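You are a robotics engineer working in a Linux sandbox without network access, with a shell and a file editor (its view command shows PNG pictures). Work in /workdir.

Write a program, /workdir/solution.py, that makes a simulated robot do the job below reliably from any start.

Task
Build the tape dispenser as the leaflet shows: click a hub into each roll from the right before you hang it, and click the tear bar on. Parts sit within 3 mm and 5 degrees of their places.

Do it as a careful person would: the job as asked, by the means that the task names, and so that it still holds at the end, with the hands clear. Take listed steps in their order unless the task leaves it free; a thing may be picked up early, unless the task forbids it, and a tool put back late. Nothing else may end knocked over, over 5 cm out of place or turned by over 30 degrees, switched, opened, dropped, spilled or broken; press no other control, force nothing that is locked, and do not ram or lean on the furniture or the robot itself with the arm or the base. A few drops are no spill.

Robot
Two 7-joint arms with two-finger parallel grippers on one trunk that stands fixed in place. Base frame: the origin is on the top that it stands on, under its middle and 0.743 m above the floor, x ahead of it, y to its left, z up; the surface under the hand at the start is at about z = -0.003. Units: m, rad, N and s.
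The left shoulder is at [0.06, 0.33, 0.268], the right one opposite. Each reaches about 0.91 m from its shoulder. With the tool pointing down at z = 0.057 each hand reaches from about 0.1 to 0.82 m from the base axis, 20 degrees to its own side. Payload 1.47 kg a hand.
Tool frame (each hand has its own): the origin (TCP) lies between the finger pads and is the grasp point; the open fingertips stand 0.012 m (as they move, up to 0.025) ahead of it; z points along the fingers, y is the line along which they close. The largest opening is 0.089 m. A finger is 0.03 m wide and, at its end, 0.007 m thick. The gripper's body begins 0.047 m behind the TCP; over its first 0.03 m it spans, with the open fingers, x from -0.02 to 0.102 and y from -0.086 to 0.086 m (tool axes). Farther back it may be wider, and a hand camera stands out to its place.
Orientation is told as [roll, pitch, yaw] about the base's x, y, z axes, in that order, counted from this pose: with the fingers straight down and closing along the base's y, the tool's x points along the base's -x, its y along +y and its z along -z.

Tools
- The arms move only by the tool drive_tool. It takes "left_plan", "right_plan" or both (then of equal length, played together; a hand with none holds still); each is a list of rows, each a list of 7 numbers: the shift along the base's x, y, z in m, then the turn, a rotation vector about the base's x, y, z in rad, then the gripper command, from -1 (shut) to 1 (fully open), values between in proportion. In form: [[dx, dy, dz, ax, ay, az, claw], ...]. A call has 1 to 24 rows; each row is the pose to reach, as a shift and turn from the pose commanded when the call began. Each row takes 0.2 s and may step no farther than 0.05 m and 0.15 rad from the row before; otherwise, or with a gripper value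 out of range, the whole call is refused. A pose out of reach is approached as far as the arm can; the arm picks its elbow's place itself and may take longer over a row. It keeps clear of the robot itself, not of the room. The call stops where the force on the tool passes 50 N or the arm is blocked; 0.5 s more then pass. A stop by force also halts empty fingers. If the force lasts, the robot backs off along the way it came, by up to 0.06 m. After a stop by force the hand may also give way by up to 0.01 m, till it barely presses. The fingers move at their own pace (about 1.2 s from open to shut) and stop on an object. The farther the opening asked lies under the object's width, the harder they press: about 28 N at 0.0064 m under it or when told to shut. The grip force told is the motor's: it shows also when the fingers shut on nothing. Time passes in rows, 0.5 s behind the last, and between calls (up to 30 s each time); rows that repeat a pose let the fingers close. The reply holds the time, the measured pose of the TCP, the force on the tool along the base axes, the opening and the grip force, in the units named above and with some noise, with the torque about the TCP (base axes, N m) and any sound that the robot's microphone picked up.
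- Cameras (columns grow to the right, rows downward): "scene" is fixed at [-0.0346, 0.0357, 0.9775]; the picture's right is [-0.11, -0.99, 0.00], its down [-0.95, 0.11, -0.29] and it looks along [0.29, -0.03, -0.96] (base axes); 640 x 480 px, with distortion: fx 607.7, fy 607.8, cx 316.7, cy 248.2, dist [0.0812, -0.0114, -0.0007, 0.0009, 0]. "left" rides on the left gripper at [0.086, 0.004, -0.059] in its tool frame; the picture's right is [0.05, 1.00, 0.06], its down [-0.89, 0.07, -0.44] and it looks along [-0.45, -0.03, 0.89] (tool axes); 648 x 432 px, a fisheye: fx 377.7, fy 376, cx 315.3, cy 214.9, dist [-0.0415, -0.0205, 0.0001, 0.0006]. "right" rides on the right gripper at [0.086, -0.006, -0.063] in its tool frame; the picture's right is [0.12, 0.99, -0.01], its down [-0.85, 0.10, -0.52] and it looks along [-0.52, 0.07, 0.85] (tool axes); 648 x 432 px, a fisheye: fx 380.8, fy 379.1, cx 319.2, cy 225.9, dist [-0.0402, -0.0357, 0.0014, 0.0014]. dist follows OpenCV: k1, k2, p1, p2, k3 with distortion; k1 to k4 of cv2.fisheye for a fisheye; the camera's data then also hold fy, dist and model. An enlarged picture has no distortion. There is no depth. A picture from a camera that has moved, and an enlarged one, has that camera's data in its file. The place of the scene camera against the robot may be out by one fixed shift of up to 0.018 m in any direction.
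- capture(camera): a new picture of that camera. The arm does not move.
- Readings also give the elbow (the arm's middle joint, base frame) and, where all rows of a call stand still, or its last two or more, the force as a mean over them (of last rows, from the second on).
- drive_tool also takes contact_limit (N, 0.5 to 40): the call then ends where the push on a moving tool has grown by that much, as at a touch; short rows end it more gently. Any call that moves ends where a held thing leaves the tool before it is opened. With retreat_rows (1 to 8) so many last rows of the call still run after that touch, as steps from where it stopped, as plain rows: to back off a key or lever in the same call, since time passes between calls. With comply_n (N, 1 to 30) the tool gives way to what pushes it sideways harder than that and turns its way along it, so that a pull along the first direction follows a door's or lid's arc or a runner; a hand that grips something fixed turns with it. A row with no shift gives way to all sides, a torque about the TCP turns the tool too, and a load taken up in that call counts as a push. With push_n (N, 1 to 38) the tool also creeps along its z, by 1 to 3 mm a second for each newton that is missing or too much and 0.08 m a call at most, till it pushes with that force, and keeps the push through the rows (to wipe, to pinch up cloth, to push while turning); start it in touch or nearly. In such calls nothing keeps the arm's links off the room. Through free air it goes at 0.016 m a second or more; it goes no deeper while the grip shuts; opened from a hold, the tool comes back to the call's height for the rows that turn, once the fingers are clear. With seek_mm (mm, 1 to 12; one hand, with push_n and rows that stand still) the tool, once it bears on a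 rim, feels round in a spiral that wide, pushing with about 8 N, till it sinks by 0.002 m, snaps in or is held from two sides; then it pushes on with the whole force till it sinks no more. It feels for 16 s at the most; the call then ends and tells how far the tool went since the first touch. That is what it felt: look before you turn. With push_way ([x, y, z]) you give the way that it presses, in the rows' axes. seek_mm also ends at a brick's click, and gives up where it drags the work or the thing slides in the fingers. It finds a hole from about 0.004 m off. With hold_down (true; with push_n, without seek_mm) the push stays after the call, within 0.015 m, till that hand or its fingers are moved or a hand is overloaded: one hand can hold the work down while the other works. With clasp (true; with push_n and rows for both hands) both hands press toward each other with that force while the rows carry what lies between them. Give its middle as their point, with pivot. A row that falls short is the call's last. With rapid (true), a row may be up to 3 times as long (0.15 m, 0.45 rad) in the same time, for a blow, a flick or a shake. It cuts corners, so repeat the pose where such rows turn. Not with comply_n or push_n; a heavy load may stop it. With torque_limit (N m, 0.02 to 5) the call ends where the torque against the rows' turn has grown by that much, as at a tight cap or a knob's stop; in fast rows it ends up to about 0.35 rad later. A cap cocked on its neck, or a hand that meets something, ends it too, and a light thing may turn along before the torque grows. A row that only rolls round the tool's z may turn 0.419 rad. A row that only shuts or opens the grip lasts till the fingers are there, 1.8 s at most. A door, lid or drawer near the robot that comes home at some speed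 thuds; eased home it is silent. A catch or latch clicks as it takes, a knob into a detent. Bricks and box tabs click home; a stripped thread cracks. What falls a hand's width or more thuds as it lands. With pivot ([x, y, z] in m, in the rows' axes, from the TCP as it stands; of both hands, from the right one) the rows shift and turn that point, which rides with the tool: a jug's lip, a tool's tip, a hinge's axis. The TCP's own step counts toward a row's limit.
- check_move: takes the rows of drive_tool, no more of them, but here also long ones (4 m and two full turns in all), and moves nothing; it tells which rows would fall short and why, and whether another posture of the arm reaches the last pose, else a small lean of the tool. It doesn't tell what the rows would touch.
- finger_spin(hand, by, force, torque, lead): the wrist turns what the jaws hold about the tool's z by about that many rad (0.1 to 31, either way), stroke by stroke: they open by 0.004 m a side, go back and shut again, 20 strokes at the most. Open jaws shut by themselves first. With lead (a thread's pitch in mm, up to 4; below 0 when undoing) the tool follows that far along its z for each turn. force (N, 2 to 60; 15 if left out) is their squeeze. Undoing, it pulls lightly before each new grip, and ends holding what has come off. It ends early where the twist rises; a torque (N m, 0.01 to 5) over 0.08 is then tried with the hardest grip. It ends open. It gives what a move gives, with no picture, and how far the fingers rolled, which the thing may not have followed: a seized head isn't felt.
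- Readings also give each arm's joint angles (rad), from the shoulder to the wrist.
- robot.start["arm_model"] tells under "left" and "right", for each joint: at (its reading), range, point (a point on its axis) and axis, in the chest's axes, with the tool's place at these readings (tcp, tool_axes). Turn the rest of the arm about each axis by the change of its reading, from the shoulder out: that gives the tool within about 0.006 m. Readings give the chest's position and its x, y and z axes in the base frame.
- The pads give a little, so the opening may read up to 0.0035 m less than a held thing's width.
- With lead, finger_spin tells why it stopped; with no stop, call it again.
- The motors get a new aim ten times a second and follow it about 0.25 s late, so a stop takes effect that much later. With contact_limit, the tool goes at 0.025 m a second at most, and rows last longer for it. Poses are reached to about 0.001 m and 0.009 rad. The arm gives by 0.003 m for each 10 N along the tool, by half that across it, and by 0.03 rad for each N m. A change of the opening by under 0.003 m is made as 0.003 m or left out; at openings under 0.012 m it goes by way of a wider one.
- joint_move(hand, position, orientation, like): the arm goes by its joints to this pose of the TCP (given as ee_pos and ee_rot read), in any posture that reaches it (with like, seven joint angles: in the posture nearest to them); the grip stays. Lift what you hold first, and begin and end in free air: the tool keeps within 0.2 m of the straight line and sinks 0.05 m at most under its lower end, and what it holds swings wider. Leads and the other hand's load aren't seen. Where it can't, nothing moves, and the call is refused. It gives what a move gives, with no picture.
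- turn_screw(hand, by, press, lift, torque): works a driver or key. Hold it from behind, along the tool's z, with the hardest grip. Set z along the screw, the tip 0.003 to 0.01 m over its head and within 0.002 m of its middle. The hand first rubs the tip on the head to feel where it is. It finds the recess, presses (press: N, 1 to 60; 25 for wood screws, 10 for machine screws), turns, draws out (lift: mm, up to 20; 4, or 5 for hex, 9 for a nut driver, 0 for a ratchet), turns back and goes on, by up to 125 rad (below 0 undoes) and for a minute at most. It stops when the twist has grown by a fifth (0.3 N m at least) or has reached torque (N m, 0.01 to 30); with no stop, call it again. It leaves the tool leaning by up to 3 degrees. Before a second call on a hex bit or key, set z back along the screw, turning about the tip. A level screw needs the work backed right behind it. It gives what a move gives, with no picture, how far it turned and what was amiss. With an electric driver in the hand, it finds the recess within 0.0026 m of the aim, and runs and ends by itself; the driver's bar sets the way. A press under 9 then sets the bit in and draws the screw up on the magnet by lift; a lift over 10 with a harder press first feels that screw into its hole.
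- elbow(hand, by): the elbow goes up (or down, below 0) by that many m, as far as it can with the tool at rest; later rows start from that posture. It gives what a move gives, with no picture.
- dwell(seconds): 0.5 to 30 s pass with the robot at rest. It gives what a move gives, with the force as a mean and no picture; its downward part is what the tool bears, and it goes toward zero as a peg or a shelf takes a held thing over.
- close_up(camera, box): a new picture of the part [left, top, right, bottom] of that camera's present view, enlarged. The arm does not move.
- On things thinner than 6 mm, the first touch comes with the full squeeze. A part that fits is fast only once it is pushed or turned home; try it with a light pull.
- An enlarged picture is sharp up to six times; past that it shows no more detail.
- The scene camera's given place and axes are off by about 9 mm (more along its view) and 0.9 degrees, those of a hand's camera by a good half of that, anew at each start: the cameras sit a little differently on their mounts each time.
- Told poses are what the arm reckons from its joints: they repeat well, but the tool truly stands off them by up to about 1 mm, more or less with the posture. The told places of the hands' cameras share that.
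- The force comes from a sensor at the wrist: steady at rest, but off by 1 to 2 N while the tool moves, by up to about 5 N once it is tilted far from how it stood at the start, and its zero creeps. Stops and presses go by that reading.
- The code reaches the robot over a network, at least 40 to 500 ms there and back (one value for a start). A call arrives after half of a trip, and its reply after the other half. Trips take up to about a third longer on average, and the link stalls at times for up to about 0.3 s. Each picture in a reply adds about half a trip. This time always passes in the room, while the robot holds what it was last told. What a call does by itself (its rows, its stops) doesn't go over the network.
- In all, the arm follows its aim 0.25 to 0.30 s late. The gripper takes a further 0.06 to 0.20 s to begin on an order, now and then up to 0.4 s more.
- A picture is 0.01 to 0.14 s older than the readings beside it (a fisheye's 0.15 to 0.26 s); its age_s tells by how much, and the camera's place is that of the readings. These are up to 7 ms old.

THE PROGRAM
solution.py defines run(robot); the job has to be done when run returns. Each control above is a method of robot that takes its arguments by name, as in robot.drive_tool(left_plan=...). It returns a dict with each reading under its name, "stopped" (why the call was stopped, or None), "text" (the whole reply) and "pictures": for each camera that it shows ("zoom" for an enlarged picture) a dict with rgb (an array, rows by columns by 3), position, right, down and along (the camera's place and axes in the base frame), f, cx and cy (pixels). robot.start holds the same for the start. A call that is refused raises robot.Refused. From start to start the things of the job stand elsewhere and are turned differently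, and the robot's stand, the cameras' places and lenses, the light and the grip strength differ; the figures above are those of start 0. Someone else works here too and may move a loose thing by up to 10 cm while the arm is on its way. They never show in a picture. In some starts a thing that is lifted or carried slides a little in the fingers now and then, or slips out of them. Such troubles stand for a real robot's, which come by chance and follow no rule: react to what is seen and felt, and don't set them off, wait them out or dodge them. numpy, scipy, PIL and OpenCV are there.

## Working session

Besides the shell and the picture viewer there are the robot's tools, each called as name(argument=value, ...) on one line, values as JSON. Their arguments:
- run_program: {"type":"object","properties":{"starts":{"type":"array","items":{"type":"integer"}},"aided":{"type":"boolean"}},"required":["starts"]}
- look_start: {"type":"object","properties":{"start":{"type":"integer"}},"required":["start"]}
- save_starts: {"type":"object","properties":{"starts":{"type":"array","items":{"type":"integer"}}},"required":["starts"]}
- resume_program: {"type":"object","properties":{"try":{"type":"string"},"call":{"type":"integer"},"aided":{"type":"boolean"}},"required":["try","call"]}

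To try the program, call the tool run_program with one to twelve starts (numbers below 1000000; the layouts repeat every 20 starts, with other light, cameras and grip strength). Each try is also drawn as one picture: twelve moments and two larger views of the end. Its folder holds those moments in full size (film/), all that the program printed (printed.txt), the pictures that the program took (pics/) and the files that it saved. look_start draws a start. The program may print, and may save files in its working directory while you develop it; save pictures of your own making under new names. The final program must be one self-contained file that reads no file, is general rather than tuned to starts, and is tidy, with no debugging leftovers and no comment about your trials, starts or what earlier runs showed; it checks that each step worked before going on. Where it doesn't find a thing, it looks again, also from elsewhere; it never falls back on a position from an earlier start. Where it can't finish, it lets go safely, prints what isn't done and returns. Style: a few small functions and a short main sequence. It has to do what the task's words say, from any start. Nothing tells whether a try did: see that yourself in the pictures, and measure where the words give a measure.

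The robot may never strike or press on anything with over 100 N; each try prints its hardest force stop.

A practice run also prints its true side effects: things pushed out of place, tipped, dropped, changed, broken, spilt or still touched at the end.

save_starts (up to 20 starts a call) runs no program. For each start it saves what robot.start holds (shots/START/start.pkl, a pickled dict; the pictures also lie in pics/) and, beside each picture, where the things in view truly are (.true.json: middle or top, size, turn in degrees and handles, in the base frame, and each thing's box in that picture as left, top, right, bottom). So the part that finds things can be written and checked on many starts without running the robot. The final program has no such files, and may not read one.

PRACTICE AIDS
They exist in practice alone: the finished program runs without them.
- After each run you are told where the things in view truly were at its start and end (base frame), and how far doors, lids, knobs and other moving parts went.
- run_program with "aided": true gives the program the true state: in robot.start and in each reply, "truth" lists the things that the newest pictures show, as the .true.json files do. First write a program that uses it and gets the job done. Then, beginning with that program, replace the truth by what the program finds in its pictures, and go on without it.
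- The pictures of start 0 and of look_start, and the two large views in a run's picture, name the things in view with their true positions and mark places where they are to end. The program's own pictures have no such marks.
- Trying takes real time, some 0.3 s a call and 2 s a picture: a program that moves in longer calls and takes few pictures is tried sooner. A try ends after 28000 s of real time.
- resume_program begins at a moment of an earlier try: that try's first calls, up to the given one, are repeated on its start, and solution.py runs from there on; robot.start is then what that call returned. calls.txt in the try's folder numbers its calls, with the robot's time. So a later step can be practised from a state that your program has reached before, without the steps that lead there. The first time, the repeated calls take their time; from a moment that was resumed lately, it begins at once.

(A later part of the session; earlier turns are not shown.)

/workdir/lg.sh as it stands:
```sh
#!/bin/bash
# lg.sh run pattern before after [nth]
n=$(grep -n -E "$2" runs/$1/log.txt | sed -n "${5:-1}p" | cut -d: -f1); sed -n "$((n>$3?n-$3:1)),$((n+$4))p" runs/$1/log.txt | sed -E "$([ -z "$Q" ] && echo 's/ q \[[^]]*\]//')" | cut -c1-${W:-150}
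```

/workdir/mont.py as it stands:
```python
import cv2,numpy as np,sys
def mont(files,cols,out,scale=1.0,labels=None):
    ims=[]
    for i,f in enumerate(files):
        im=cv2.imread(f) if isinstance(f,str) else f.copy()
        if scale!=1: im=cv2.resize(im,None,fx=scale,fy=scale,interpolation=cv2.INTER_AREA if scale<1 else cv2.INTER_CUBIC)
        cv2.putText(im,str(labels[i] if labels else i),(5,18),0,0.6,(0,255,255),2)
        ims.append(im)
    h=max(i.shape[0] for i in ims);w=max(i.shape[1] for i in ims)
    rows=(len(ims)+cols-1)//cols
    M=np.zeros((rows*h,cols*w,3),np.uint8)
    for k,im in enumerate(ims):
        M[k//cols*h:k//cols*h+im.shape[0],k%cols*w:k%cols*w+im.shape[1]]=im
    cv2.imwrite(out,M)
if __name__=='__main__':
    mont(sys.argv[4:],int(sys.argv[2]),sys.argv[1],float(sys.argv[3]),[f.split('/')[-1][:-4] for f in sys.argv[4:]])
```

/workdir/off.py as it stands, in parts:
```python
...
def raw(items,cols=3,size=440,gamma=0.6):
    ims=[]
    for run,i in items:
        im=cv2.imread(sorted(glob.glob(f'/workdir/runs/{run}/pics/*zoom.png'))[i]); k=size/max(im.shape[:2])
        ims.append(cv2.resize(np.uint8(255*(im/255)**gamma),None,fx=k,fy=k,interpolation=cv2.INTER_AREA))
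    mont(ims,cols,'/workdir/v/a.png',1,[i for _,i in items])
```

```bash
cd /workdir && cat src/7_job.py src/dbg.py; cat off.py resume.py ed.py; ls runs | tail -20
```

```text
# ---------------------------------------------------------------- building

class Builder(Worker):
    """Joins the parts."""

    def seat(self, place):
        return pose(np.array(place) * self.unit)

    def look_at(self, hand, target, part):
        """Pictures of a part and what it goes into, from both cameras; this hand's comes last."""
        middle = (2 * target.pose + part.pose)[:3, 3] / 3
        return [each.photo(middle, target.kind.shape.radius + 0.04) for each in (hand.mate, hand)]

    def check_fingers(self, part):
        """Fingers that stand out far beside a roll would catch a side plate: it has to be gripped anew."""
        if part.kind in WITH_HUB.values() and part.grip in BY_RIM and abs(part.local[0, 3]) > 0.006:
            part.grip = replace(part.grip, then=BY_FACES + RELAY)
            raise Setback(f"the {part.name} has slid in the fingers")

    def insert(self, part, target, seat, outward):
        """Lines a held part up with its seat on the target, and slides it in by feel."""
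        hand, hover = part.carrier, part.kind.entry * self.unit + 0.005

        def tool(out):
            return target.pose @ pose(outward * out) @ seat @ inv(part.local)

        def short():
            return (inv(target.pose) @ part.pose - seat)[:3, 3] @ outward

        for _ in range(4):
            views = self.look_at(hand, target, part)
            self.sight(part, views)
            self.sight(target, views)
            self.compare([target, part], views)
            self.check_fingers(part)
            off = inv(hand.pose) @ tool(hover + 0.01)
            note("off", off[:3, 3] * 1000, rotvec(off[:3, :3]))
            if norm(off[:3, 3]) < 0.003 and norm(rotvec(off[:3, :3])) < 0.05:
                break
            hand.go(tool(max(short(), hover + 0.01)), step=0.02)
            hand.go(tool(hover + 0.01), step=0.005, contact_limit=8)
        hand.snapped = False
        hand.settle(tool(hover))
        hand.move(tool(-0.002), step=0.002, contact_limit=8)
        note("SHORT", part.name, (inv(target.pose) @ part.pose - seat)[:3, 3] * 1000)
        if short() > part.kind.guided * MM:
            hand.drive([hand.aim] * 2, push_n=10, seek_mm=3, push_way=(target.pose[:3, :3] @ -outward).tolist())
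            hand.aim = hand.pose
            note("SOUGHT", part.name, (inv(target.pose) @ part.pose - seat)[:3, 3] * 1000)
        if short() > part.kind.guided * MM:
            hand.move(tool(hover + 0.01), step=0.005)
            raise Setback(f"the {part.name} does not go into its place")

    def press(self, hand, target, outward):
        """Presses toward the target, harder and harder, till it clicks or something slips; then eases off."""
        out, zero, hardest = target.pose[:3, :3] @ outward, hand.read("ft_force"), 0

        def push():
            return (hand.read("ft_force") - zero) @ out

        for _ in range(30):
            step, hardest = pose(-out * min(3, (44 - push()) / 3.5) * MM), max(hardest, push())
            note("P", push(), (inv(target.pose) @ hand.pose)[:3, 3] @ outward * 1000)
            if hand.snapped or not hardest - 3 < push() < 36 + 4 * (target is self.base) or not hand.drive([step @ hand.aim] * 2):
                break
        note("CLICK", hand.snapped, push(), float(hand.mate.read("grasp_force")))
        for _ in range(6):
            if push() > 2.5:
                hand.move(hand.pose, step=0.005)
        return hand.snapped

    def press_on_face(self, part, target, outward, face, straddle):
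        """Lets go of a part and presses it home with the fingers, set this far apart, on its face."""
        hand, out = part.carrier, target.pose[:3, :3] @ outward
        tips = apply(inv(part.local), grid((-0.015, 0.015), [0], [fingertip(straddle)]))
        hand.jaws(hand.opening + 0.011)
        clear = pose(out * (face * self.unit + 0.006 - (tips @ outward).min())) @ hand.pose
        hand.go(clear, step=0.005)
        hand.jaws(straddle)
        if self.press(hand, target, outward):
            hand.move(pose(out * 0.012) @ clear, step=0.005)
        return hand.snapped

    def inspect(self, hand, part):
        """Checks that a part that was let go of sits in its seat on the base."""
        views, seat = self.look_at(hand, self.base, part), part.local
        self.confirm(self.base, views)
        seated = agreement(self.compare([self.base], views)[part])
        elsewhere = agreement(self.compare([self.base, part], views)[part])
        off = inv(seat) @ part.local
        askew = norm(swing(X, off[:3, 0]) if part.kind.round else rotvec(off[:3, :3]))
        amiss = norm(off[:3, 3]) > 3 * MM or askew > np.radians(5)
        note("INSPECT", part.name, seated, elsewhere, off[:3, 3] * 1000, np.degrees(askew))
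        if seated < 0.75 * FOUND or amiss and elsewhere > seated + 0.1:
            part.put(part.pose)
            raise Setback(f"the {part.name} does not sit in its place")
        part.local = seat

    def set_in(self, kind, place):
        """Takes a part of this kind to its place on the base."""
        part = self.take(kind, self.hands, self.base.pose @ self.seat(place))
        hand = part.carrier
        _, tool, seat = self.choose(
            self.seatings(hand, part, inv(part.local), hand.opening + 0.01, self.base.pose @ self.seat(place)))
        seat = inv(self.base.pose) @ seat
        self.travel(hand, self.aloft(hand, tool), then=[tool], watched=True)
        self.insert(part, self.base, seat, Z)
        fast = kind is not BAR or self.press(hand, self.base, Z) or self.press_on_face(part, self.base, Z, BAR_TOP, 0.007)
        hand.jaws(part.grip.width * self.unit + 0.01)
        part.put(self.base.pose @ seat, self.base if fast else None)
        if not fast:
            raise Setback(f"the {part.name} has not clicked")
        hand.move(hand.aim @ BACK, step=0.02)
        hand.jaws(WIDE_OPEN)
        self.inspect(hand, part)

    def click_hub_into(self, kind, place):
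        """Holds a roll in the hand that will hang it at this place, and presses a hub in with the other."""
        (roll,), hubs, seat = self.seek(kind), self.seek(HUB), self.base.pose @ self.seat(place)
        if roll.carrier is None and roll.pose[:3, 0] @ self.room[:3, 1] < 0:
            roll.put(roll.pose @ HALF_TURN)
        ways = {hand: best_of(option for hub in hubs for option in self.takings(hand, hub)) for hand in self.hands}
        hand = min(self.hands, key=lambda hand: ways[hand][0] + cheapest(self.takings(hand.mate, roll, seat)))
        if ways[hand][0] < np.inf and ways[hand][-1].then:
            self.take(HUB, [hand])
        self.take(kind, [hand.mate], seat)
        hub = self.take(HUB, [hand])
        if roll.carrier is None:
            raise Setback("both hands were needed for the hub")
        facing = pose(axes=turn(X * 2.6 * hand.side * np.sign(roll.local[0, 0])))
        start = self.seat((HUB_HOME + 9, 0, 0)) @ facing
        self.meet(hub, inv(pose(X * 0.05) @ start) @ inv(roll.local), lambda place: 10 * excess(0.3, place[2, 0]))
        self.insert(hub, roll, start, X)
        if not self.press_on_face(hub, roll, X, HUB_FLANGE, 0.016):
            hand.jaws(0)
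            hub.put(roll.pose @ self.seat((HUB_HOME, 0, 0)) @ facing, hand)
            hand.move(pose(roll.pose[:3, 0] * 0.05) @ hand.aim, step=0.005)
            roll.local = roll.local @ HALF_TURN
            raise Setback("the hub does not click in from this side")
        self.parts.remove(hub)
        roll.kind = WITH_HUB[kind]
        self.withdraw()
        hand.jaws(WIDE_OPEN)

    def attempt(self, step, *arguments):
        """Does a step, and after a setback goes on from whatever state things are in."""
        self.tried = []
        for count in range(TRIES):
            try:
                if count and self.room is not None:
                    self.recover(afresh=count % 4 == 0)
                return step(*arguments)
            except (Setback, self.left.robot.Refused) as setback:
                print(f"Setback: {setback}.")
        raise Setback("too many setbacks")

    def finish(self):
        """Sets down whatever is still held, and takes the hands clear."""
        for part in self.parts:
            part.grip = None
        self.recover()
        for hand in self.hands:
            self.park(hand, [hand.mate.aim], always=True)


def run(robot):
    builder = Builder(robot)
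    steps = [("the survey and all after it",)]
    try:
        rolls = builder.attempt(builder.survey)
        steps = [(f"side plate {k + 1}", builder.set_in, PLATE, (x, SLOT_Y, 27.5)) for k, x in enumerate(SLOTS)]
        steps += [("guide roller", builder.set_in, ROLLER, (0, FORK_Y, 22.2)),
                  ("tear bar", builder.set_in, BAR, (0, PIN_Y, 14.5))]
        for roll, x in zip(rolls, (-45.8, 40.8)):
            steps += [(f"hub of the {roll.name}", builder.click_hub_into, roll, (x, SLOT_Y, 51)),
                      (roll.name, builder.set_in, WITH_HUB[roll], (x, SLOT_Y, 51))]
        while steps:
            note("STEP", steps[0][0])
            builder.attempt(*steps[0][1:])
            steps.pop(0)
        print("The tape dispenser is built.")
    except Setback:
        print("Not done:", ", ".join(step[0] for step in steps))
    if builder.room is not None:
        with suppress(Setback):
            builder.attempt(builder.finish)


# ================= development only
import pickle, time, traceback
LOGF = []; KEYS = set()
T0 = time.time()
def fmt(v):
    if isinstance(v, (float, np.floating)): return f"{round(float(v), 3 if abs(v) < 1 else 2 if abs(v) < 10 else 1):g}"
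    if isinstance(v, (np.ndarray, list, tuple)): return "[" + " ".join(fmt(x) for x in v) + "]"
    return str(v)
def note(*a): LOGF.append(" ".join(fmt(v) for v in a).replace(".000 ", " ").replace(".000]", "]"))
class Spy:
    def __init__(s, robot): s.r = robot; s.start = robot.start; s.Refused = robot.Refused; s.n = 0
    def __getattr__(s, name):
        def call(**k):
            s.n += 1
            rep = getattr(s.r, name)(**k)
            if name == "drive_tool":
                h = "left" if "left_plan" in k else "right"
                extra = [l[:150] for l in rep["text"].splitlines() if not l.startswith(("t:", "left_", "right_", "chest", "left joints", "right joints"))]
                new = set(rep) - KEYS; KEYS.update(new)
                if new: note('KEYS', str({k: rep[k] for k in new if k not in ('text', 'pictures')})[:600])
                note(f"  #{s.n}", h[0], rep["t"], np.array(rep[h + "_ee_pos"]) * 1000, rep[h + "_ee_rot"], "F", str(rep[h + "_ft_force"]), "w", rep[h + "_width"] * 1000,
                     "q", str(np.round(rep[h + "_joint angles"], 1).tolist()), {a: b for a, b in k.items() if "plan" not in a} or "", *extra)
            elif name == "elbow": note(f"  #{s.n} elbow", k["hand"], rep[k["hand"] + "_elbow"])
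            return rep
        return call
VIEWS = []
_init = View.__init__
def _spy_init(self, picture, hand):
    _init(self, picture, hand)
    self.index = len(VIEWS)
    state = [(p.name, [k.shape for k in [BASE,LEAFLET,PLATE,ROLLER,BAR,HUB,YELLOW,SILVER,*WITH_HUB.values()]].index(p.kind.shape), p.scale, p.pose, p.carrier and p.carrier.name) for p in [BENCH[0].base, BENCH[0].leaflet, *BENCH[0].parts]] if BENCH else None
    VIEWS.append(dict(pic={k: v for k, v in picture.items() if k != "rgb"}, hand=hand.name, told=hand.told_mount, mount=hand.mount, opening=hand.opening, state=state, balance=hand.balance, room=BENCH[0].room, grippers=self.grippers, call=getattr(hand.robot, "n", 0)))
    note("  view", self.index, hand.name)
View.__init__ = _spy_init
BENCH = []
_binit = Bench.__init__
def _spy_bench(self, robot): _binit(self, robot); BENCH[:] = [self]
Bench.__init__ = _spy_bench
_run, _print = run, print
def print(*a): note("PRINT", *a); _print(*a)
def run(robot):
    try: _run(Spy(robot))
    except Exception as e: note(traceback.format_exc()); _print('EXC', repr(e)[:200])
    finally:
        for p in [BENCH[0].base, *BENCH[0].parts] if BENCH else []:
            if p.pose is not None: note("END", p.name, p.pose[:3, 3] * 1000, p.pose[:3, 0], p.scale)
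        open("log.txt", "w").write("\n".join(LOGF) + "\n"); pickle.dump(VIEWS, open("views.pkl", "wb"))
        _print("real", round(time.time() - T0), "cpu", round(time.process_time()))
"""offline harness"""
import os; os.environ['OMP_NUM_THREADS']='1'; os.environ['OPENBLAS_NUM_THREADS']='1'
import glob,pickle,json,sys,time,types
import numpy as np, cv2
cv2.setNumThreads(1)
np.set_printoptions(precision=3,suppress=True,linewidth=200)
src=''.join(open(f).read() for f in sorted(glob.glob('/workdir/src/[1-9]_*.py')))
open('/tmp/sol_off.py','w').write(src)
sys.path.insert(0,'/tmp')
import sol_off as S
from sol_off import *
from mont import mont
def fmt(v):
    if isinstance(v,(float,np.floating)): return f"{v:.3f}"
    if isinstance(v,(np.ndarray,list,tuple)): return "["+" ".join(fmt(x) for x in v)+"]"
    return str(v)
QUIET=[False]
S.note=lambda *a: None if QUIET[0] else print(' '.join(fmt(v) for v in a))
class FakeRobot:
    def __init__(s,n): s.start=pickle.load(open(f'/workdir/shots/{n%20}/start.pkl','rb'))
def truth(n):
    T={}
    for f in glob.glob(f'/workdir/shots/{n}/pics/*.true.json'):
        for t in json.load(open(f))['things']: T[(t['name'],tuple(t['centre']) if 'centre' in t else None)]=t
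    return list(T.values())
def loadrun(run,told=False,only=None):
    n=int(run.split('start')[1]); b=Bench(FakeRobot(n))
    V=pickle.load(open(f'/workdir/runs/{run}/views.pkl','rb'))
    files=sorted(glob.glob(f'/workdir/runs/{run}/pics/*zoom.png'))
    views=[]
    for i,(v,f) in enumerate(zip(V,files)):
        h=b.left if v['hand']=='left' else b.right
        h.told_mount=v['told']; h.balance=v.get('balance',1.0); h.mount=v['told'] if told else v['mount']
        if only is not None and i not in only: views.append(None); continue
        h.reply=dict(h.reply); h.reply[h.name+'_width']=v['opening']
        w=View(dict(v['pic'],rgb=cv2.imread(f)[...,::-1]),h); w.grippers=v.get('grippers') or [apply(w.tool,gripper(round(v['opening']/MM)).triangles)]; w.rec=v; w.index=i
        views.append(w)
    return b,views
def setstate(b,view):
    K=[BASE,LEAFLET,PLATE,ROLLER,BAR,HUB,YELLOW,SILVER,*WITH_HUB.values()]; P=[]
    for name,k,scale,po,carrier in view.rec['state']: p=Part(K[k]); p.scale=scale; p.put(po); p.held=carrier; P.append(p)
    b.base,b.leaflet,*b.parts=P; b.room=view.rec.get('room')
def draw(view,items,up=1,screens=None):
    """items: (shape,to_camera)"""
    im=np.uint8(np.clip(view.image,0,255))[...,::-1].copy()
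    im=np.uint8(255*(im/255)**0.7)
    if up!=1: im=cv2.resize(im,None,fx=up,fy=up,interpolation=cv2.INTER_CUBIC)
    for shape,tc in items:
        _,px,nr,rim=outline(view,shape,tc,np.zeros((0,3,3)) if screens is None else screens)
        for p,n,r in zip(px,nr,rim):
            q=(p+.5)*up-.5
            cv2.circle(im,tuple(np.int32(q*16)),10,(0,255,0) if r else (255,0,255),-1,cv2.LINE_AA,4)
    return im
def drawall(b,view,up=1):
    return draw(view,[(p.kind.shape,view.from_world@p.sized()) for p in b.known()],up)
def load6(n):
    import dat
    L,T=dat.load(f'006_start{n}'); b=Bench(FakeRobot(n)); views=[]
    for e in L:
        h=b.left if e['hand']=='left' else b.right
        h.reply=dict(h.reply); h.reply[h.name+'_width']=e['width']
        w=View(e['pic'],h); w.grippers=[apply(w.tool,gripper(round(e['width']/MM)).triangles)]; w.tag=e['tag']; w.width=e['width']; views.append(w)
    return b,views
def true_scale(T): return np.mean([x['size'][2]/.162 for x in T if 'roller' in x['name']]+[x['size'][0]/.18 for x in T if 'base' in x['name']]+[x['size'][0]/.15 for x in T if 'bar' in x['name']])
def show(b,view,part,size=440,refit=True,pad=25):
    g=b.guess(part); shape=part.kind.shape
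    if refit: b.fit({part:g},[view])
    others=[apply(t.sized(),t.kind.shape.triangles) for t in b.known(part)]
    s=Sight(view,part.kind,Guess(view.from_world,0,0),g,pose(),apply(view.from_world,np.vstack(view.grippers+others))); tc=s.to_camera()
    sc=agreement(s.support())
    ch,px,nr,rim=outline(view,shape,tc,s.screens)
    allpx=view.pixels(apply(tc,shape.corners)); lo,hi=allpx.min(0)-pad,allpx.max(0)+pad; k=size/(hi-lo).max(); lo=(lo+hi)/2-size/k/2
    im=cv2.warpAffine(np.uint8(255*(view.image[...,::-1]/255)**0.7),np.array([[k,0,-lo[0]*k],[0,k,-lo[1]*k]]),(size,size),flags=cv2.INTER_CUBIC)
    if len(ch):
        off,cl=view.edges_near(px,nr,4); close=(abs(off)<max(1.0,0.8*MM*view.focal/norm(tc[:3,3])))&(cl>0.15)
        col=view.mask(part.kind.colour)[view.cells(px-2.5*nr)]|shape.trim[ch]
        for p,r,c,o in zip(px,rim,close,col):
            cv2.circle(im,tuple(np.int32((p-lo)*k*16)),20 if r else 6,((0,255,0) if o else (255,128,0)) if c else (0,255,255),-1,cv2.LINE_AA,4)
    cv2.putText(im,f'v{view.index} {sc:.2f}',(5,size-8),0,0.6,(255,255,255),2)
    return im
def nearest(b,view,name):
    return min([p for p in b.known() if name in p.name],key=lambda p:norm(view.pixels(apply(view.from_world,p.pose[:3,3]))-view.size/2))
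def shows(items,cols=3,size=440,refit=True,pad=25):
    ims=[]
    for run,i,name in items:
        n=len(glob.glob(f'/workdir/runs/{run}/pics/*zoom.png')); i%=n
        b,views=loadrun(run,only=[i]); setstate(b,views[i])
        part=[p for p in b.parts if p.held in('left','right')][0] if name=='held' else nearest(b,views[i],name)
        ims.append(show(b,views[i],part,size,refit,pad))
    mont(ims,cols,'/workdir/v/a.png',1)
def sethand(view):
    h=view.hand; h.reply=dict(h.reply); h.reply[h.name+'_ee_pos']=view.tool[:3,3]; h.reply[h.name+'_ee_rot']=Rotation.from_matrix(view.tool[:3,:3]@DOWN).as_euler('xyz'); h.reply[h.name+'_width']=view.rec['opening']
def worker(run,idx):
    b,views=loadrun(run,only=idx); b.__class__=Builder; views=[views[i] for i in idx]
    setstate(b,views[-1])
    for v in views: sethand(v)
    for p in b.parts:
        if p.held: p.put(p.pose,{'left':b.left,'right':b.right,'base':b.base}[p.held])
    return b,views
def raw(items,cols=3,size=440,gamma=0.6):
    ims=[]
    for run,i in items:
        im=cv2.imread(sorted(glob.glob(f'/workdir/runs/{run}/pics/*zoom.png'))[i]); k=size/max(im.shape[:2])
        ims.append(cv2.resize(np.uint8(255*(im/255)**gamma),None,fx=k,fy=k,interpolation=cv2.INTER_AREA))
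    mont(ims,cols,'/workdir/v/a.png',1,[i for _,i in items])
"""usage: resume.py run call skip [extra.py]  -> dev build that goes on from that call"""
import sys,pickle,base64,subprocess
run,call,skip=sys.argv[1],int(sys.argv[2]),int(sys.argv[3])
V=pickle.load(open(f'runs/{run}/views.pkl','rb')); log=open(f'runs/{run}/log.txt').read()
after=[v for v in V if v['call']>call]; v=after[0] if after and '--next' in sys.argv else [v for v in V if v['call']<=call][-1]
H={w['hand']:(w['told'],w['mount'],w['balance']) for w in V}
l=[x for x in log.splitlines() if x.startswith('leaflet ')][-1].split()
st=base64.b64encode(pickle.dumps((H,v['state'],v['room'],float(l[1])>float(l[2]),pickle.load(open(f'shots/{int(run.split("start")[1])%20}/start.pkl','rb'))['arm_model']))).decode()
open('/tmp/res.py','w').write(f'''
import pickle, base64
RH, RSTATE, RROOM, RYEL, RARM = pickle.loads(base64.b64decode("{st}"))
_b0 = Builder.__init__
def _b1(b, robot):
    robot.start = dict(robot.start, pictures={{n: robot.capture(camera=n)["pictures"][n] for n in ("left", "right")}})
    _b0(b, robot); b.room = RROOM; P = []
    for h in b.hands: h.told_mount, h.mount, h.balance = RH[h.name]; h.claw = -1.0 if h.read("grasp_force") > 5 else min(1.0, 2 * h.opening / WIDE_OPEN - 1)
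    K = [BASE, LEAFLET, PLATE, ROLLER, BAR, HUB, YELLOW, SILVER, *WITH_HUB.values()]
    for name, k, scale, po, carrier in RSTATE:
        p = Part(K[k]); p.scale = scale; P.append(p); p.put(po, {{None: None, "left": b.left, "right": b.right, "base": P[0]}}[carrier]); p.grip = (p.kind.grips or [None])[0]
    b.base, b.leaflet, *b.parts = P
Builder.__init__ = _b1
Builder.survey = lambda b: (YELLOW, SILVER) if RYEL else (SILVER, YELLOW)
_att, _cnt = Builder.attempt, [0]
def _att1(b, *a):
    _cnt[0] += 1
    if not 1 < _cnt[0] <= {skip} + 1: return _att(b, *a)
Builder.attempt = _att1
''')
subprocess.run(['./build.sh','/tmp/res.py',*[a for a in sys.argv[4:] if a[0]!='-']])
def sub(f,a,b):
    f='/workdir/src/'+f if '/' not in f else f
    s=open(f).read(); assert s.count(a)==1,(f,a,s.count(a)); open(f,'w').write(s.replace(a,b))
def between(f,a,e,new):
    f='/workdir/src/'+f if '/' not in f else f
    s=open(f).read(); assert s.count(a)==1,(f,a,s.count(a)); i=s.index(a); j=s.index(e,i+len(a)) if e else len(s); open(f,'w').write(s[:i]+new+s[j:])
023_start18
023_start29
023_start3
024_start21
024_start22
024_start23
024_start24
024_start26
024_start49
026_start22
027_start22
028_start22
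029_start22
030_start21
031_start32
031_start34
031_start35
031_start38
031_start41
031_start69
```

```bash
cd /workdir && W=170 ./lg.sh 031_start41 "PRINT Setback" 22 3 1; echo ......; W=170 ./lg.sh 031_start41 "PRINT Setback" 14 22 2
```

```text
P 21.1 32.2
  #322 r 616.5 [346.3 -189.6 186.5] [1.32 0.409 0.333] F [-20.2, -0.9, 12.1] w 16.1  head pan, tilt: [-0.188, 1.04]
P 24.1 32
  #323 r 617.5 [348 -188.5 185.8] [1.32 0.41 0.337] F [-22.0, -1.4, 13.4] w 16.1  head pan, tilt: [-0.188, 1.04]
P 26.3 31.6
  #324 r 618.6 [349.6 -187.6 184.7] [1.32 0.41 0.342] F [-24.6, -1.7, 15.2] w 16.1  head pan, tilt: [-0.188, 1.04]
P 29.4 32.2
  #325 r 619.7 [350.8 -186.7 184] [1.32 0.41 0.344] F [-26.1, -2.3, 16.4] w 16.1  head pan, tilt: [-0.188, 1.04]
P 31.3 32.1
  #326 r 620.7 [353.1 -185.6 182.8] [1.33 0.412 0.349] F [-28.6, -2.4, 18.3] w 16.1  head pan, tilt: [-0.188, 1.04]
P 34.3 31.8
  #327 r 621.8 [354 -184.7 181.8] [1.33 0.412 0.351] F [-29.9, -2.9, 19.8] w 16.1  head pan, tilt: [-0.188, 1.04]
P 36.2 31.8
CLICK False 36.2 27.5
  #328 r 623.2 [347.6 -186.5 184.5] [1.33 0.412 0.365] F [-18.8, -6.2, 12.1] w 16.1  head pan, tilt: [-0.188, 1.04]
  #329 r 624.5 [343.4 -188.7 186.7] [1.34 0.412 0.366] F [-13.4, -5.3, 8.6] w 16.1  head pan, tilt: [-0.188, 1.04]
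  #330 r 625.8 [340.5 -191.1 188.6] [1.33 0.412 0.365] F [-10.3, -4.0, 5.9] w 16.1  head pan, tilt: [-0.188, 1.04]
  #331 r 626.9 [338.8 -192.8 189.5] [1.33 0.412 0.365] F [-8.4, -2.1, 4.7] w 16.1  head pan, tilt: [-0.188, 1.04]
  #332 r 627.9 [337 -194.1 190.8] [1.33 0.41 0.365] F [-6.8, -0.6, 3.3] w 16.1  head pan, tilt: [-0.188, 1.04]
  #333 r 629 [335.9 -195.5 191.6] [1.33 0.41 0.365] F [-5.6, 0.5, 2.4] w 16.1  head pan, tilt: [-0.188, 1.04]
  #334 r 630.6 [335.6 -195.4 191.4] [1.34 0.407 0.366] F [-6.0, 0.7, 2.8] w 10  head pan, tilt: [-0.188, 1.04]
  #335 r 633.7 [293.1 -208.4 210.6] [1.34 0.405 0.368] F [-0.4, 3.2, -1.7] w 10  head pan, tilt: [-0.188, 1.04]
PRINT Setback: the hub does not click in from this side.
  #336 l 635 [353.6 -171.8 179.7] [-1.3 0.412 0.306] F [0.0, 0.1, -1.6] w 81.1  head pan, tilt: [-0.188, 1.04]
  #337 r 636.2 [293.2 -208.3 210.6] [1.34 0.405 0.368] F [-0.3, 3.3, -1.7] w 10  head pan, tilt: [-0.188, 1.04]
  #338 l 637.9 [340.9 -105.6 197.1] [-1.3 0.41 0.306] F [0.1, 0.1, -1.4] w 81.1  head pan, tilt: [-0.188, 1.04]
......
confirm base [0.29 0.415] [1471 781] [2.33 1.37 -0.455 -0.193 0.164 4.36]
confirm base [0.326 0.424] [1677 651] [0.327 2.94 -1.4 0.044 0.264 0.527]
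compare [[0.722 0.323] [283 170] [0 -0.1 -0.1 -0.5 -0.5 -2.4]] [[0.837 0.861] [272 319] [0.4 -0.2 -0.3 21.4 -5 0.6]]
off [0.08 0.53 -1.13] [0.003 -0.003 0.002]
  #521 r 975.2 [140.1 -157.3 126.5] [-0.175 -0.021 -0.269] F [-0.3, 0.2, -1.2] w 81.1  head pan, tilt: [-0.188, 1.04]
  #522 r 976.5 [140.1 -157.1 127.8] [-0.176 -0.019 -0.269] F [-0.3, 0.3, -1.0] w 81.1  head pan, tilt: [-0.188, 1.04]
  #523 r 982 [140.5 -156.8 81] [-0.175 -0.021 -0.269] F [-0.1, 0.8, 0.1] w 81.1 {'contact_limit': 8} head pan, tilt: [-0.188, 1.04]
KEYS {'stopped in row 4 (right hand)': "the force on the tool changed by as much as was asked; the commanded pose now lies on the row's line, as far along as the tool got
  #524 r 983.4 [140.7 -156.6 79.4] [-0.166 -0.022 -0.267] F [-0.1, 1.3, -0.8] w 81.1 {'contact_limit': 8} head pan, tilt: [-0.188, 1.04] stopped in row 4 (right hand): th
SHORT silver roll [-0.135 -0.555 12.8]
KEYS {'the right tool went since the first touch': [-0.0011, 0.0025, -0.0002]}
  #525 r 1000.6 [140.1 -153.3 78.7] [-0.168 -0.019 -0.272] F [-0.8, -1.6, 8.1] w 81.1 {'push_n': 10, 'seek_mm': 3, 'push_way': [0.005889210175821193, 0.003637313000298073
SOUGHT silver roll [1.34 -3.56 12.1]
  #526 r 1003.9 [139.5 -158.5 134.1] [-0.184 -0.021 -0.263] F [-0.3, 0.3, -1.2] w 81.1  head pan, tilt: [-0.188, 1.04]
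PRINT Setback: the silver roll does not go into its place.
  #527 r 1005.2 [139.5 -158.6 134] [-0.184 -0.021 -0.263] F [-0.4, 0.3, -1.2] w 81.1  head pan, tilt: [-0.188, 1.04]
  #528 r 1006.2 [139.3 -158.9 168.8] [-0.185 -0.021 -0.263] F [-0.6, 0.3, -1.5] w 81.1  head pan, tilt: [-0.188, 1.04]
chose 0.532 right [0.141 -0.157 0.067] [-0.173 0.028 0] -0.271
  #529 r 1007.7 [139.5 -157.6 168.8] [-0.184 -0.021 -0.263] F [-0.2, 0.4, -1.5] w 81.1  head pan, tilt: [-0.188, 1.04]
  view 108 left
  view 109 right
fits silver roll [0.879]
fits silver roll [0.789 0.358 0.278 0.289]
hold silver roll 0.879 0.789 [0.678 -0.023 -0.662] [0.01 -0.003 -0] [0.291 -0.064 2.31]
confirm base [0.706 0.692] [1442 940] [-0.111 -0.144 0.356 0.134 -0.039 2.08]
confirm base [0.7 0.695] [1471 940] [-5.14 -0.139 0.399 0.235 0.061 1.54]
confirm base [0.394 0.283] [1577 936] [1.3 -0.931 0.429 0.246 -0.079 8.49]
confirm base [0.293 0.568] [1494 947] [3.85 0.293 0.433 -0.152 0.583 6.58]
confirm base [0.411 0.695] [1653 945] [-0.23 4.66 0.5 0.605 0.412 0.107]
compare [[0.798 0.385] [278 193] [0.1 -0 -0 -0.2 -0.1 -1.3]] [[0.893 0.84] [273 318] [0.5 -0.1 -0.3 -8.4 2.2 0.2]]
off [-0.082 5.86 30.6] [-0.009 0.006 0.005]
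  #532 r 1013.9 [139.6 -158.8 164.7] [-0.185 -0.012 -0.263] F [-0.1, 0.5, -1.0] w 81.1  head pan, tilt: [-0.188, 1.04]
  #533 r 1015.9 [139.9 -157.6 137.9] [-0.175 -0.019 -0.264] F [-0.2, 0.3, -1.2] w 81.1 {'contact_limit': 8} head pan, tilt: [-0.188, 1.04]
  view 110 left
  view 111 right
fits silver roll [0.867]
fits silver roll [0.865 0.28 0.542 0.44]
```

```bash
cd /workdir && grep -n -E "SHORT|SOUGHT|PRINT|INSPECT" runs/031_start41/log.txt | tail -22 | cut -c1-150; W=130 ./lg.sh 031_start41 "SHORT silver" 4 3 2; echo; W=130 ./lg.sh 031_start41 "SHORT silver" 4 3 3; python3 -c "
from off import *
raw([('031_start41',i) for i in (106,107,110,111,-2,-1)],3,520)"
```

```text
334:SHORT side plate [-0.835 0.987 0.295]
343:INSPECT side plate 0.94 0.943 [0.218 -0.17 0.206] 0.14
388:SHORT guide roller [-0.518 0.029 0.78]
397:INSPECT guide roller 0.707 0.712 [-0.61 0.195 0.627] 0.153
464:SHORT tear bar [-0.524 0.846 12.7]
466:SOUGHT tear bar [0.594 0.269 3.05]
485:INSPECT tear bar 0.705 0.638 [0.045 -1.3 0.07] 4.75
585:SHORT hub [-2.33 0.105 -0.146]
635:PRINT Setback: the hub does not click in from this side.
677:SHORT hub [-1.55 -0.661 -1.25]
771:SHORT yellow roll [-0.111 0.356 5.09]
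784:INSPECT yellow roll 0.658 0.804 [1.08 -0.359 0.466] 0.118
894:SHORT hub [-1.51 0.369 0.422]
976:SHORT silver roll [-0.135 -0.555 12.8]
979:SOUGHT silver roll [1.34 -3.56 12.1]
981:PRINT Setback: the silver roll does not go into its place.
1016:SHORT silver roll [0.19 -0.607 13.4]
1018:SOUGHT silver roll [2.06 -2.49 12.3]
1020:PRINT Setback: the silver roll does not go into its place.
1053:SHORT silver roll [-0.143 -0.526 10.8]
1066:INSPECT silver roll 0.664 0.698 [-0.07 0.161 -0.161] 0.813
1067:PRINT The tape dispenser is built.
  #536 r 1021.6 [140.7 -157.2 128.3] [-0.169 -0.019 -0.27] F [-0.3, 0.5, -1.3] w 81.1  head pan, tilt: [-0.188, 1.04]
  #537 r 1022.9 [140.2 -157.8 127.4] [-0.18 -0.019 -0.267] F [-0.2, 0.3, -1.1] w 81.1  head pan, tilt: [-0.188, 1.04]
  #538 r 1028.3 [140.3 -156.7 80.7] [-0.176 -0.021 -0.267] F [-0.3, 0.8, -0.6] w 81.1 {'contact_limit': 8} head pan, tilt: [-0.188
  #539 r 1029.7 [140.7 -156.7 80] [-0.171 -0.022 -0.267] F [-0.6, 0.0, -0.1] w 81.1 {'contact_limit': 8} head pan, tilt: [-0.188, 
SHORT silver roll [0.19 -0.607 13.4]
  #540 r 1047 [139.4 -154.4 78.9] [-0.164 -0.017 -0.241] F [-0.6, -0.2, 7.3] w 81.1 {'push_n': 10, 'seek_mm': 3, 'push_way': [0.00
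SOUGHT silver roll [2.06 -2.49 12.3]
  #541 r 1050.2 [139.6 -159.2 133.8] [-0.183 -0.016 -0.269] F [-0.5, 0.5, -1.7] w 81.1  head pan, tilt: [-0.188, 1.04]

  #553 r 1067.6 [140.7 -157 130.8] [-0.178 -0.007 -0.266] F [-0.1, 0.3, -1.2] w 81.1  head pan, tilt: [-0.188, 1.04]
  #554 r 1073.1 [141 -157 83.2] [-0.178 -0.007 -0.266] F [-0.4, 0.4, -0.9] w 81.1 {'contact_limit': 8} head pan, tilt: [-0.188, 1.
KEYS {'stopped in row 5 (right hand)': "the force on the tool changed by as much as was asked; the commanded pose now lies on the 
  #555 r 1074.6 [141.3 -156.6 80.4] [-0.173 -0.009 -0.265] F [-0.5, 0.5, -0.7] w 81.1 {'contact_limit': 8} head pan, tilt: [-0.188
SHORT silver roll [-0.143 -0.526 10.8]
  #556 r 1076.2 [141.2 -156.8 80.1] [-0.173 -0.009 -0.265] F [-0.4, 0.3, 0.1] w 88.8  head pan, tilt: [-0.188, 1.04]
  #557 r 1077.9 [143.4 -144.7 148.6] [-0.173 -0.009 -0.265] F [-0.3, 0.2, 0.0] w 88.8  head pan, tilt: [-0.188, 1.04]
  #558 r 1079.2 [143.4 -144.8 148.5] [-0.173 -0.009 -0.265] F [-0.4, 0.3, 0.0] w 88.8  head pan, tilt: [-0.188, 1.04]
```

View /workdir/v/a.png

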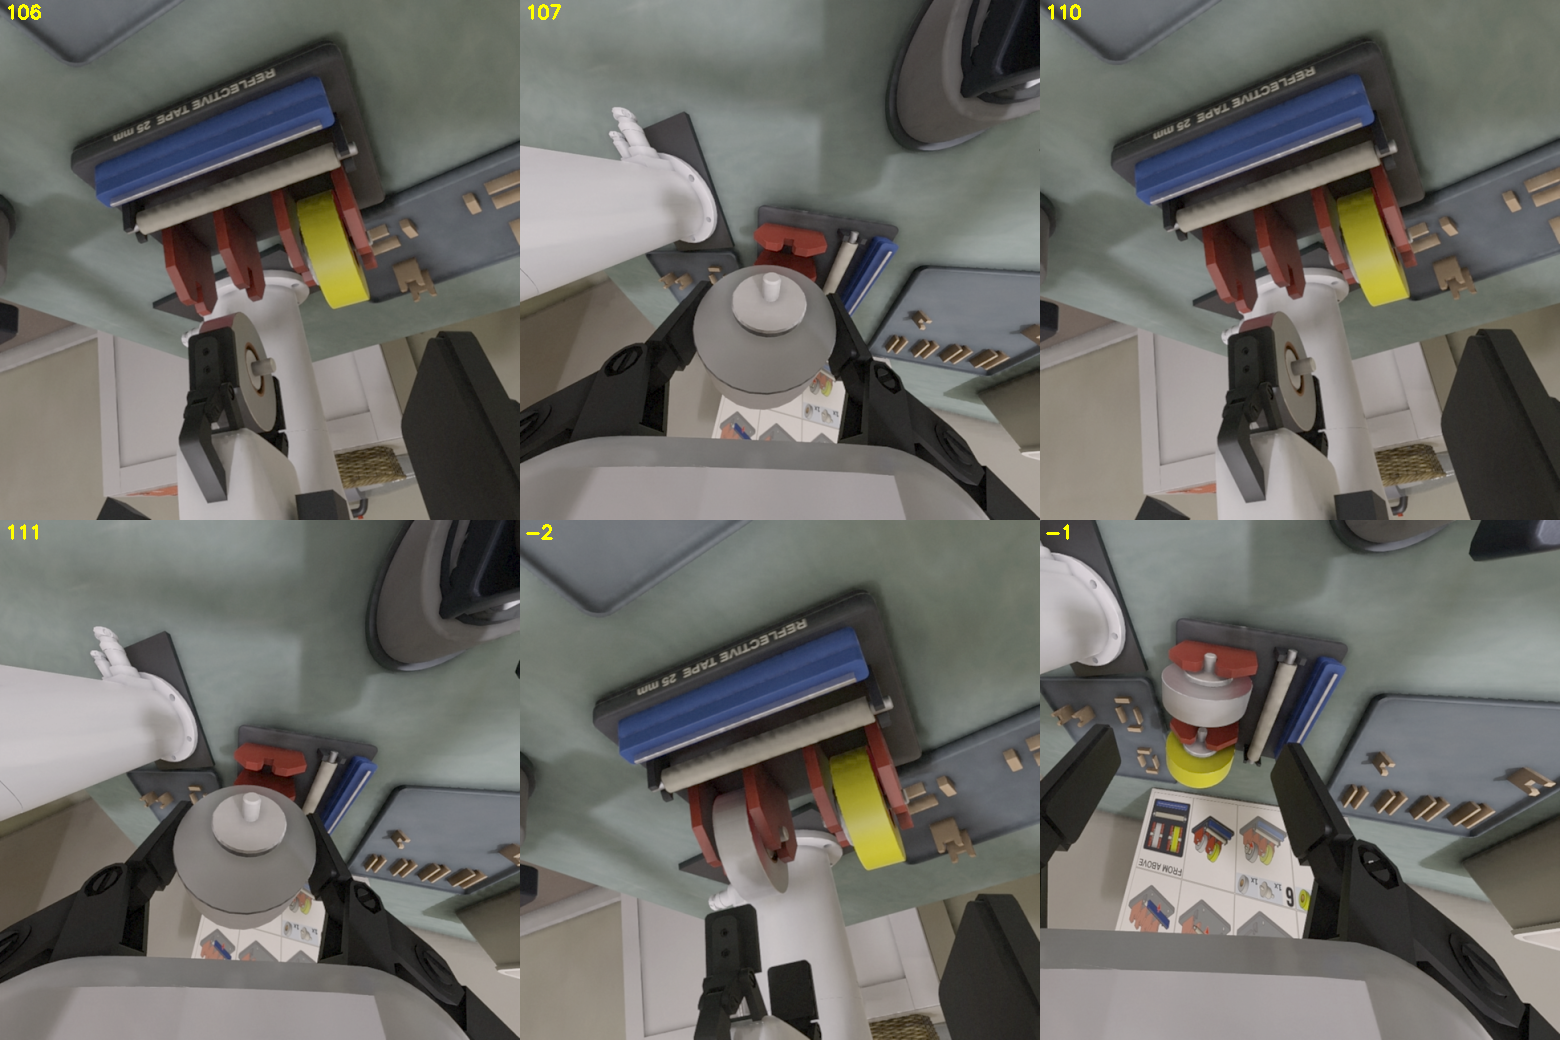

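```bash
cd /workdir && sed -i 's/ head pan, tilt: \[[^]]*\]//' runs/031*/log.txt; W=140 ./lg.sh 031_start38 "PRINT Setback" 24 12 1
```

```text
hold side plate 0.579 0.579 [-0.384 0.016 0.298] [-0 0.002 -0.002] [-6.79 0.23 1.35]
confirm base [0.462 0.829] [319 385] [-0.459 -0.235 -0.288 0.509 -0.737 0.055]
compare [[0.477 0.831] [313 386] [-0.1 -0 -0.2 0.4 -0.8 -0.2]] [[0 0.578] [0 225] [0 0 -0.1 -1.4 0.6 0]]
off [0.034 -0.174 0.5] [-0 -0.006 0.004]
  #86 l 161.6 [341.5 -31 57.3] [-0.002 -0.239 1.74] F [-0.5, 0.0, -1.3] w 85.8 
KEYS {'stopped in row 6 (left hand)': "the force on the tool changed by as much as was asked; the commanded pose now lies on the row's line,
  #87 l 163.5 [341.8 -31.4 52.2] [-0.002 -0.239 1.74] F [-0.2, 0.1, -0.9] w 85.8 {'contact_limit': 8} stopped in row 6 (left hand): the forc
SHORT side plate [0.546 0.15 10.9]
KEYS {'the left tool went since the first touch': [-0.0007, -0.0003, -0.006], 'stopped in row 2 (left hand)': 'it sank and bears again, or i
  #88 l 165.8 [341.5 -32.4 46] [-0.001 -0.229 1.72] F [0.1, -0.3, 0.0] w 85.8 {'push_n': 10, 'seek_mm': 3, 'push_way': [0.004989273789856106
SOUGHT side plate [1.48 -0.248 4.58]
  #89 l 167.1 [341.5 -32.4 45.9] [-0.001 -0.229 1.72] F [-0.4, -0.2, -0.9] w 88.8 
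  #90 l 168.7 [343.8 -48.6 114.2] [-0.001 -0.229 1.72] F [-0.9, 0.1, -0.7] w 88.8 
  #91 l 170 [343.8 -48.4 113.9] [-0.001 -0.229 1.72] F [-0.3, 0.3, -0.5] w 88.8 
  view 34 right
  view 35 left
confirm base [0.449 0.663] [377 703] [0.262 0.466 0.031 -0.306 0.632 -1.41]
confirm base [0.38 0.666] [372 704] [-4.39 0.429 0.037 -0.234 0.794 1.36]
confirm base [0.713 0.489] [332 682] [-0.209 -1.49 -0.092 -0.215 0.824 -1.52]
confirm base [0.324 0.351] [355 701] [0.469 -0.062 -0.258 0.088 0.009 -1.08]
confirm base [0.307 0.528] [395 710] [0.73 2.14 0.194 0.504 -0.087 -1.66]
compare [[0.466 0.813] [316 423] [-0.1 -0.1 -0.1 -0.2 0.3 0.1]]
compare [[0.459 0.822] [319 422] [0 0.1 -0.1 -0.2 0.4 0.3]] [[0.331 0.531] [76 180] [0.5 -6.6 6.3 132.5 23.5 0.8]]
INSPECT side plate 0.239 0.487 [-6.75 0.45 6.42] 7.72
PRINT Setback: the side plate does not sit in its place.
  #94 l 173.5 [345.8 -64.4 182.5] [-0.001 -0.229 1.72] F [-0.4, 0.0, -0.7] w 88.8 
chose 0.012 right [0.341 -0.03 0.048] [0.132 0.02 -0] -1.42
  #95 r 175.3 [389.8 -289.7 374.6] [0.26 0.553 -0.616] F [-0.3, -1.1, 1.7] w 88.8 
chose 1.26 left [0.24 0.15 0.375] [-0.457 -0.001 0] 0.636
  #96 l 179.5 [253.6 121.7 349] [-0.265 0.255 0.745] F [0.1, -0.5, 0.3] w 88.8 
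  #97 l 180.9 [239.9 149.9 374.5] [-0.377 0.259 0.59] F [-0.1, -0.2, 0.5] w 88.8 
  #98 elbow left [-0.142 0.406 0.473]
  #99 r 185.5 [401.5 -29.2 143.9] [0.002 0.129 -1.41] F [0.0, -0.5, 0.3] w 88.8 
  view 36 right
confirm side plate [0.93] [178] [0.242 0.876 -1.64 87.7 15.1 -6.06]
  #101 r 187.2 [342.8 -43.5 108.1] [-0.002 0.213 -1.42] F [-0.2, -0.2, 0.7] w 88.8 
  view 37 right
```

```bash
cd /workdir && Q=1 W=200 ./lg.sh 031_start69 "PRINT Setback: the left" 9 26 1
```

```text
  #255 r 547.4 [340.3 -80.1 374.9] [0.213 -0.164 1.65] F [-0.4, 0.3, -1.7] w 77.8 q [0.0, -0.3, 0.4, 1.9, 0.3, 1.7, 1.9] 
  #256 l 551.2 [148.8 -138.2 156.3] [0 -0.033 -2.08] F [0.1, 0.2, 0.3] w 50.8 q [-0.4, -0.8, 1.6, 2.1, 0.9, 1.2, 1.8] 
  #257 elbow left [0.031 0.243 0.551]
  #258 l 554.5 [141.4 -171.5 152.1] [-0.004 -0.005 -2.11] F [0.6, 0.2, 0.5] w 50.8 q [-0.8, -0.4, 2.2, 2.0, 0.4, 1.0, 2.2] 
  #259 elbow left [0.026 0.21 0.538]
  view 72 left
confirm hub [0.854] [278] [-0.215 1.38 -1.64 8.94 5.26 -0.457]
KEYS {'left hand out of reach, approached as far as the arm can': 'row 1 (row 1: the arm would meet the other arm; short by 0.026 m and 0.0 rad)'}
  #261 l 557.4 [138.9 -169.2 152.1] [-0.002 -0.007 -2.11] F [0.3, 0.2, 0.3] w 50.8 q [-1.0, -0.3, 2.3, 2.0, 0.3, 0.9, 2.3]  left hand out of reach, approached as far as the arm can: row 1 (row 1: the 
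PRINT Setback: the left hand did not arrive: out of reach.
  #262 r 558.8 [340.3 -80.1 374.9] [0.213 -0.164 1.65] F [-0.5, 0.4, -1.6] w 77.8 q [0.0, -0.3, 0.4, 1.9, 0.3, 1.7, 1.9] 
chose 1.31 left [0.188 -0.197 0.039] [-0.217 0.132 0] -2.12
  #263 l 561.4 [138.9 -169.1 151.9] [-0.001 -0.005 -2.11] F [0.4, 0.2, 0.3] w 50.8 q [-1.0, -0.3, 2.3, 2.0, 0.3, 0.9, 2.3] 
chose 10.2 right [0.39 -0.08 0.375] [0.289 0.151 -0] 3.02
  #264 r 566 [390.7 -80.8 375.1] [-0.27 -0.178 3.04] F [0.3, 0.2, -0.9] w 77.8 q [0.2, -0.2, 0.2, 1.9, 0.4, 1.5, 0.5] 
  #265 r 567.2 [390.7 -80.5 375.2] [-0.27 -0.178 3.04] F [-0.1, 0.3, -0.8] w 77.8 q [0.2, -0.2, 0.2, 1.9, 0.4, 1.5, 0.5] 
  #266 l 569.3 [141.7 -157.9 155.9] [-0.004 -0.253 -2.12] F [0.2, 0.3, 0.5] w 50.8 q [-1.0, -0.1, 2.3, 2.2, 0.4, 0.7, 2.1] 
  view 73 left
confirm hub [0.888] [269] [-0.349 1.95 -1.75 8.44 1.25 -0.298]
  #268 l 571.9 [192.5 -187.2 74.2] [-0.001 -0.246 -2.12] F [0.3, 0.4, 0.5] w 50.8 q [-1.2, -0.4, 2.5, 2.1, 0.8, 0.7, 1.7] 
  view 74 left
confirm hub [0.888 0.801] [270 227] [0.183 -0.413 -0.431 -2.7 -4.23 0.714]
  #270 l 573.9 [191.4 -189.5 66.8] [-0.001 -0.246 -2.12] F [0.3, 0.2, 0.4] w 50.8 q [-1.2, -0.5, 2.5, 2.1, 0.8, 0.7, 1.7] 
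  #271 l 575.3 [192.6 -188.6 66.5] [-0.001 -0.248 -2.12] F [0.5, 0.4, 0.7] w 50.8 q [-1.2, -0.5, 2.5, 2.1, 0.8, 0.7, 1.7] 
  #272 l 576.8 [191.7 -189.3 66.4] [0 -0.246 -2.12] F [0.3, 0.3, 0.5] w 50.8 q [-1.2, -0.5, 2.5, 2.1, 0.8, 0.7, 1.7] 
  #273 l 579.5 [188.2 -195.5 37.3] [0 -0.246 -2.12] F [0.5, 0.3, 0.6] w 50.8 q [-1.3, -0.5, 2.5, 2.1, 0.9, 0.6, 1.7] {'contact_limit': 6}
  #274 l 581.4 [188.1 -195.3 37.4] [0 -0.246 -2.12] F [0.3, 0.4, 0.8] w 42.1 q [-1.3, -0.5, 2.5, 2.1, 0.9, 0.6, 1.7] 
  #275 l 583 [188.3 -195.1 62.3] [0 -0.246 -2.12] F [0.3, 0.3, 0.2] w 42.1 q [-1.2, -0.5, 2.5, 2.1, 0.8, 0.7, 1.7] 
chose 1.5 left [0.403 0.178 0.249] [-1.11 0.709 0] 0.988
chose 21.3 right [0.39 -0.15 0.375] [0.272 0.179 -0] 2.33
  #276 r 589.6 [390.2 -150.3 375.7] [-0.061 -0.316 2.34] F [-0.3, 0.4, -1.6] w 77 q [0.1, -0.3, 0.2, 1.9, 0.4, 1.6, 1.1] 
  #277 l 593.5 [253.5 -80.9 189.7] [0.485 -0.32 3.11] F [-0.4, 0.3, 0.2] w 42.1 q [-1.2, 0.2, 2.2, 2.4, 0.6, 0.7, 0.6] 
  #278 l 597.2 [337.7 64.7 223.1] [0.899 0.499 2.2] F [-0.8, -0.2, -0.5] w 42.1 q [-1.3, 0.8, 1.8, 2.4, 0.2, 1.0, -0.8] 
  #279 elbow left [0.101 0.38 0.559]
  #280 l 602.5 [402.5 177.7 249.9] [-0.072 1.32 0.93] F [-1.2, -0.2, -1.2] w 42.1 q [-2.3, -0.5, 2.1, 2.0, 1.1, 2.2, -2.7] 
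  #281 elbow left [0.19 0.296 0.533]
```

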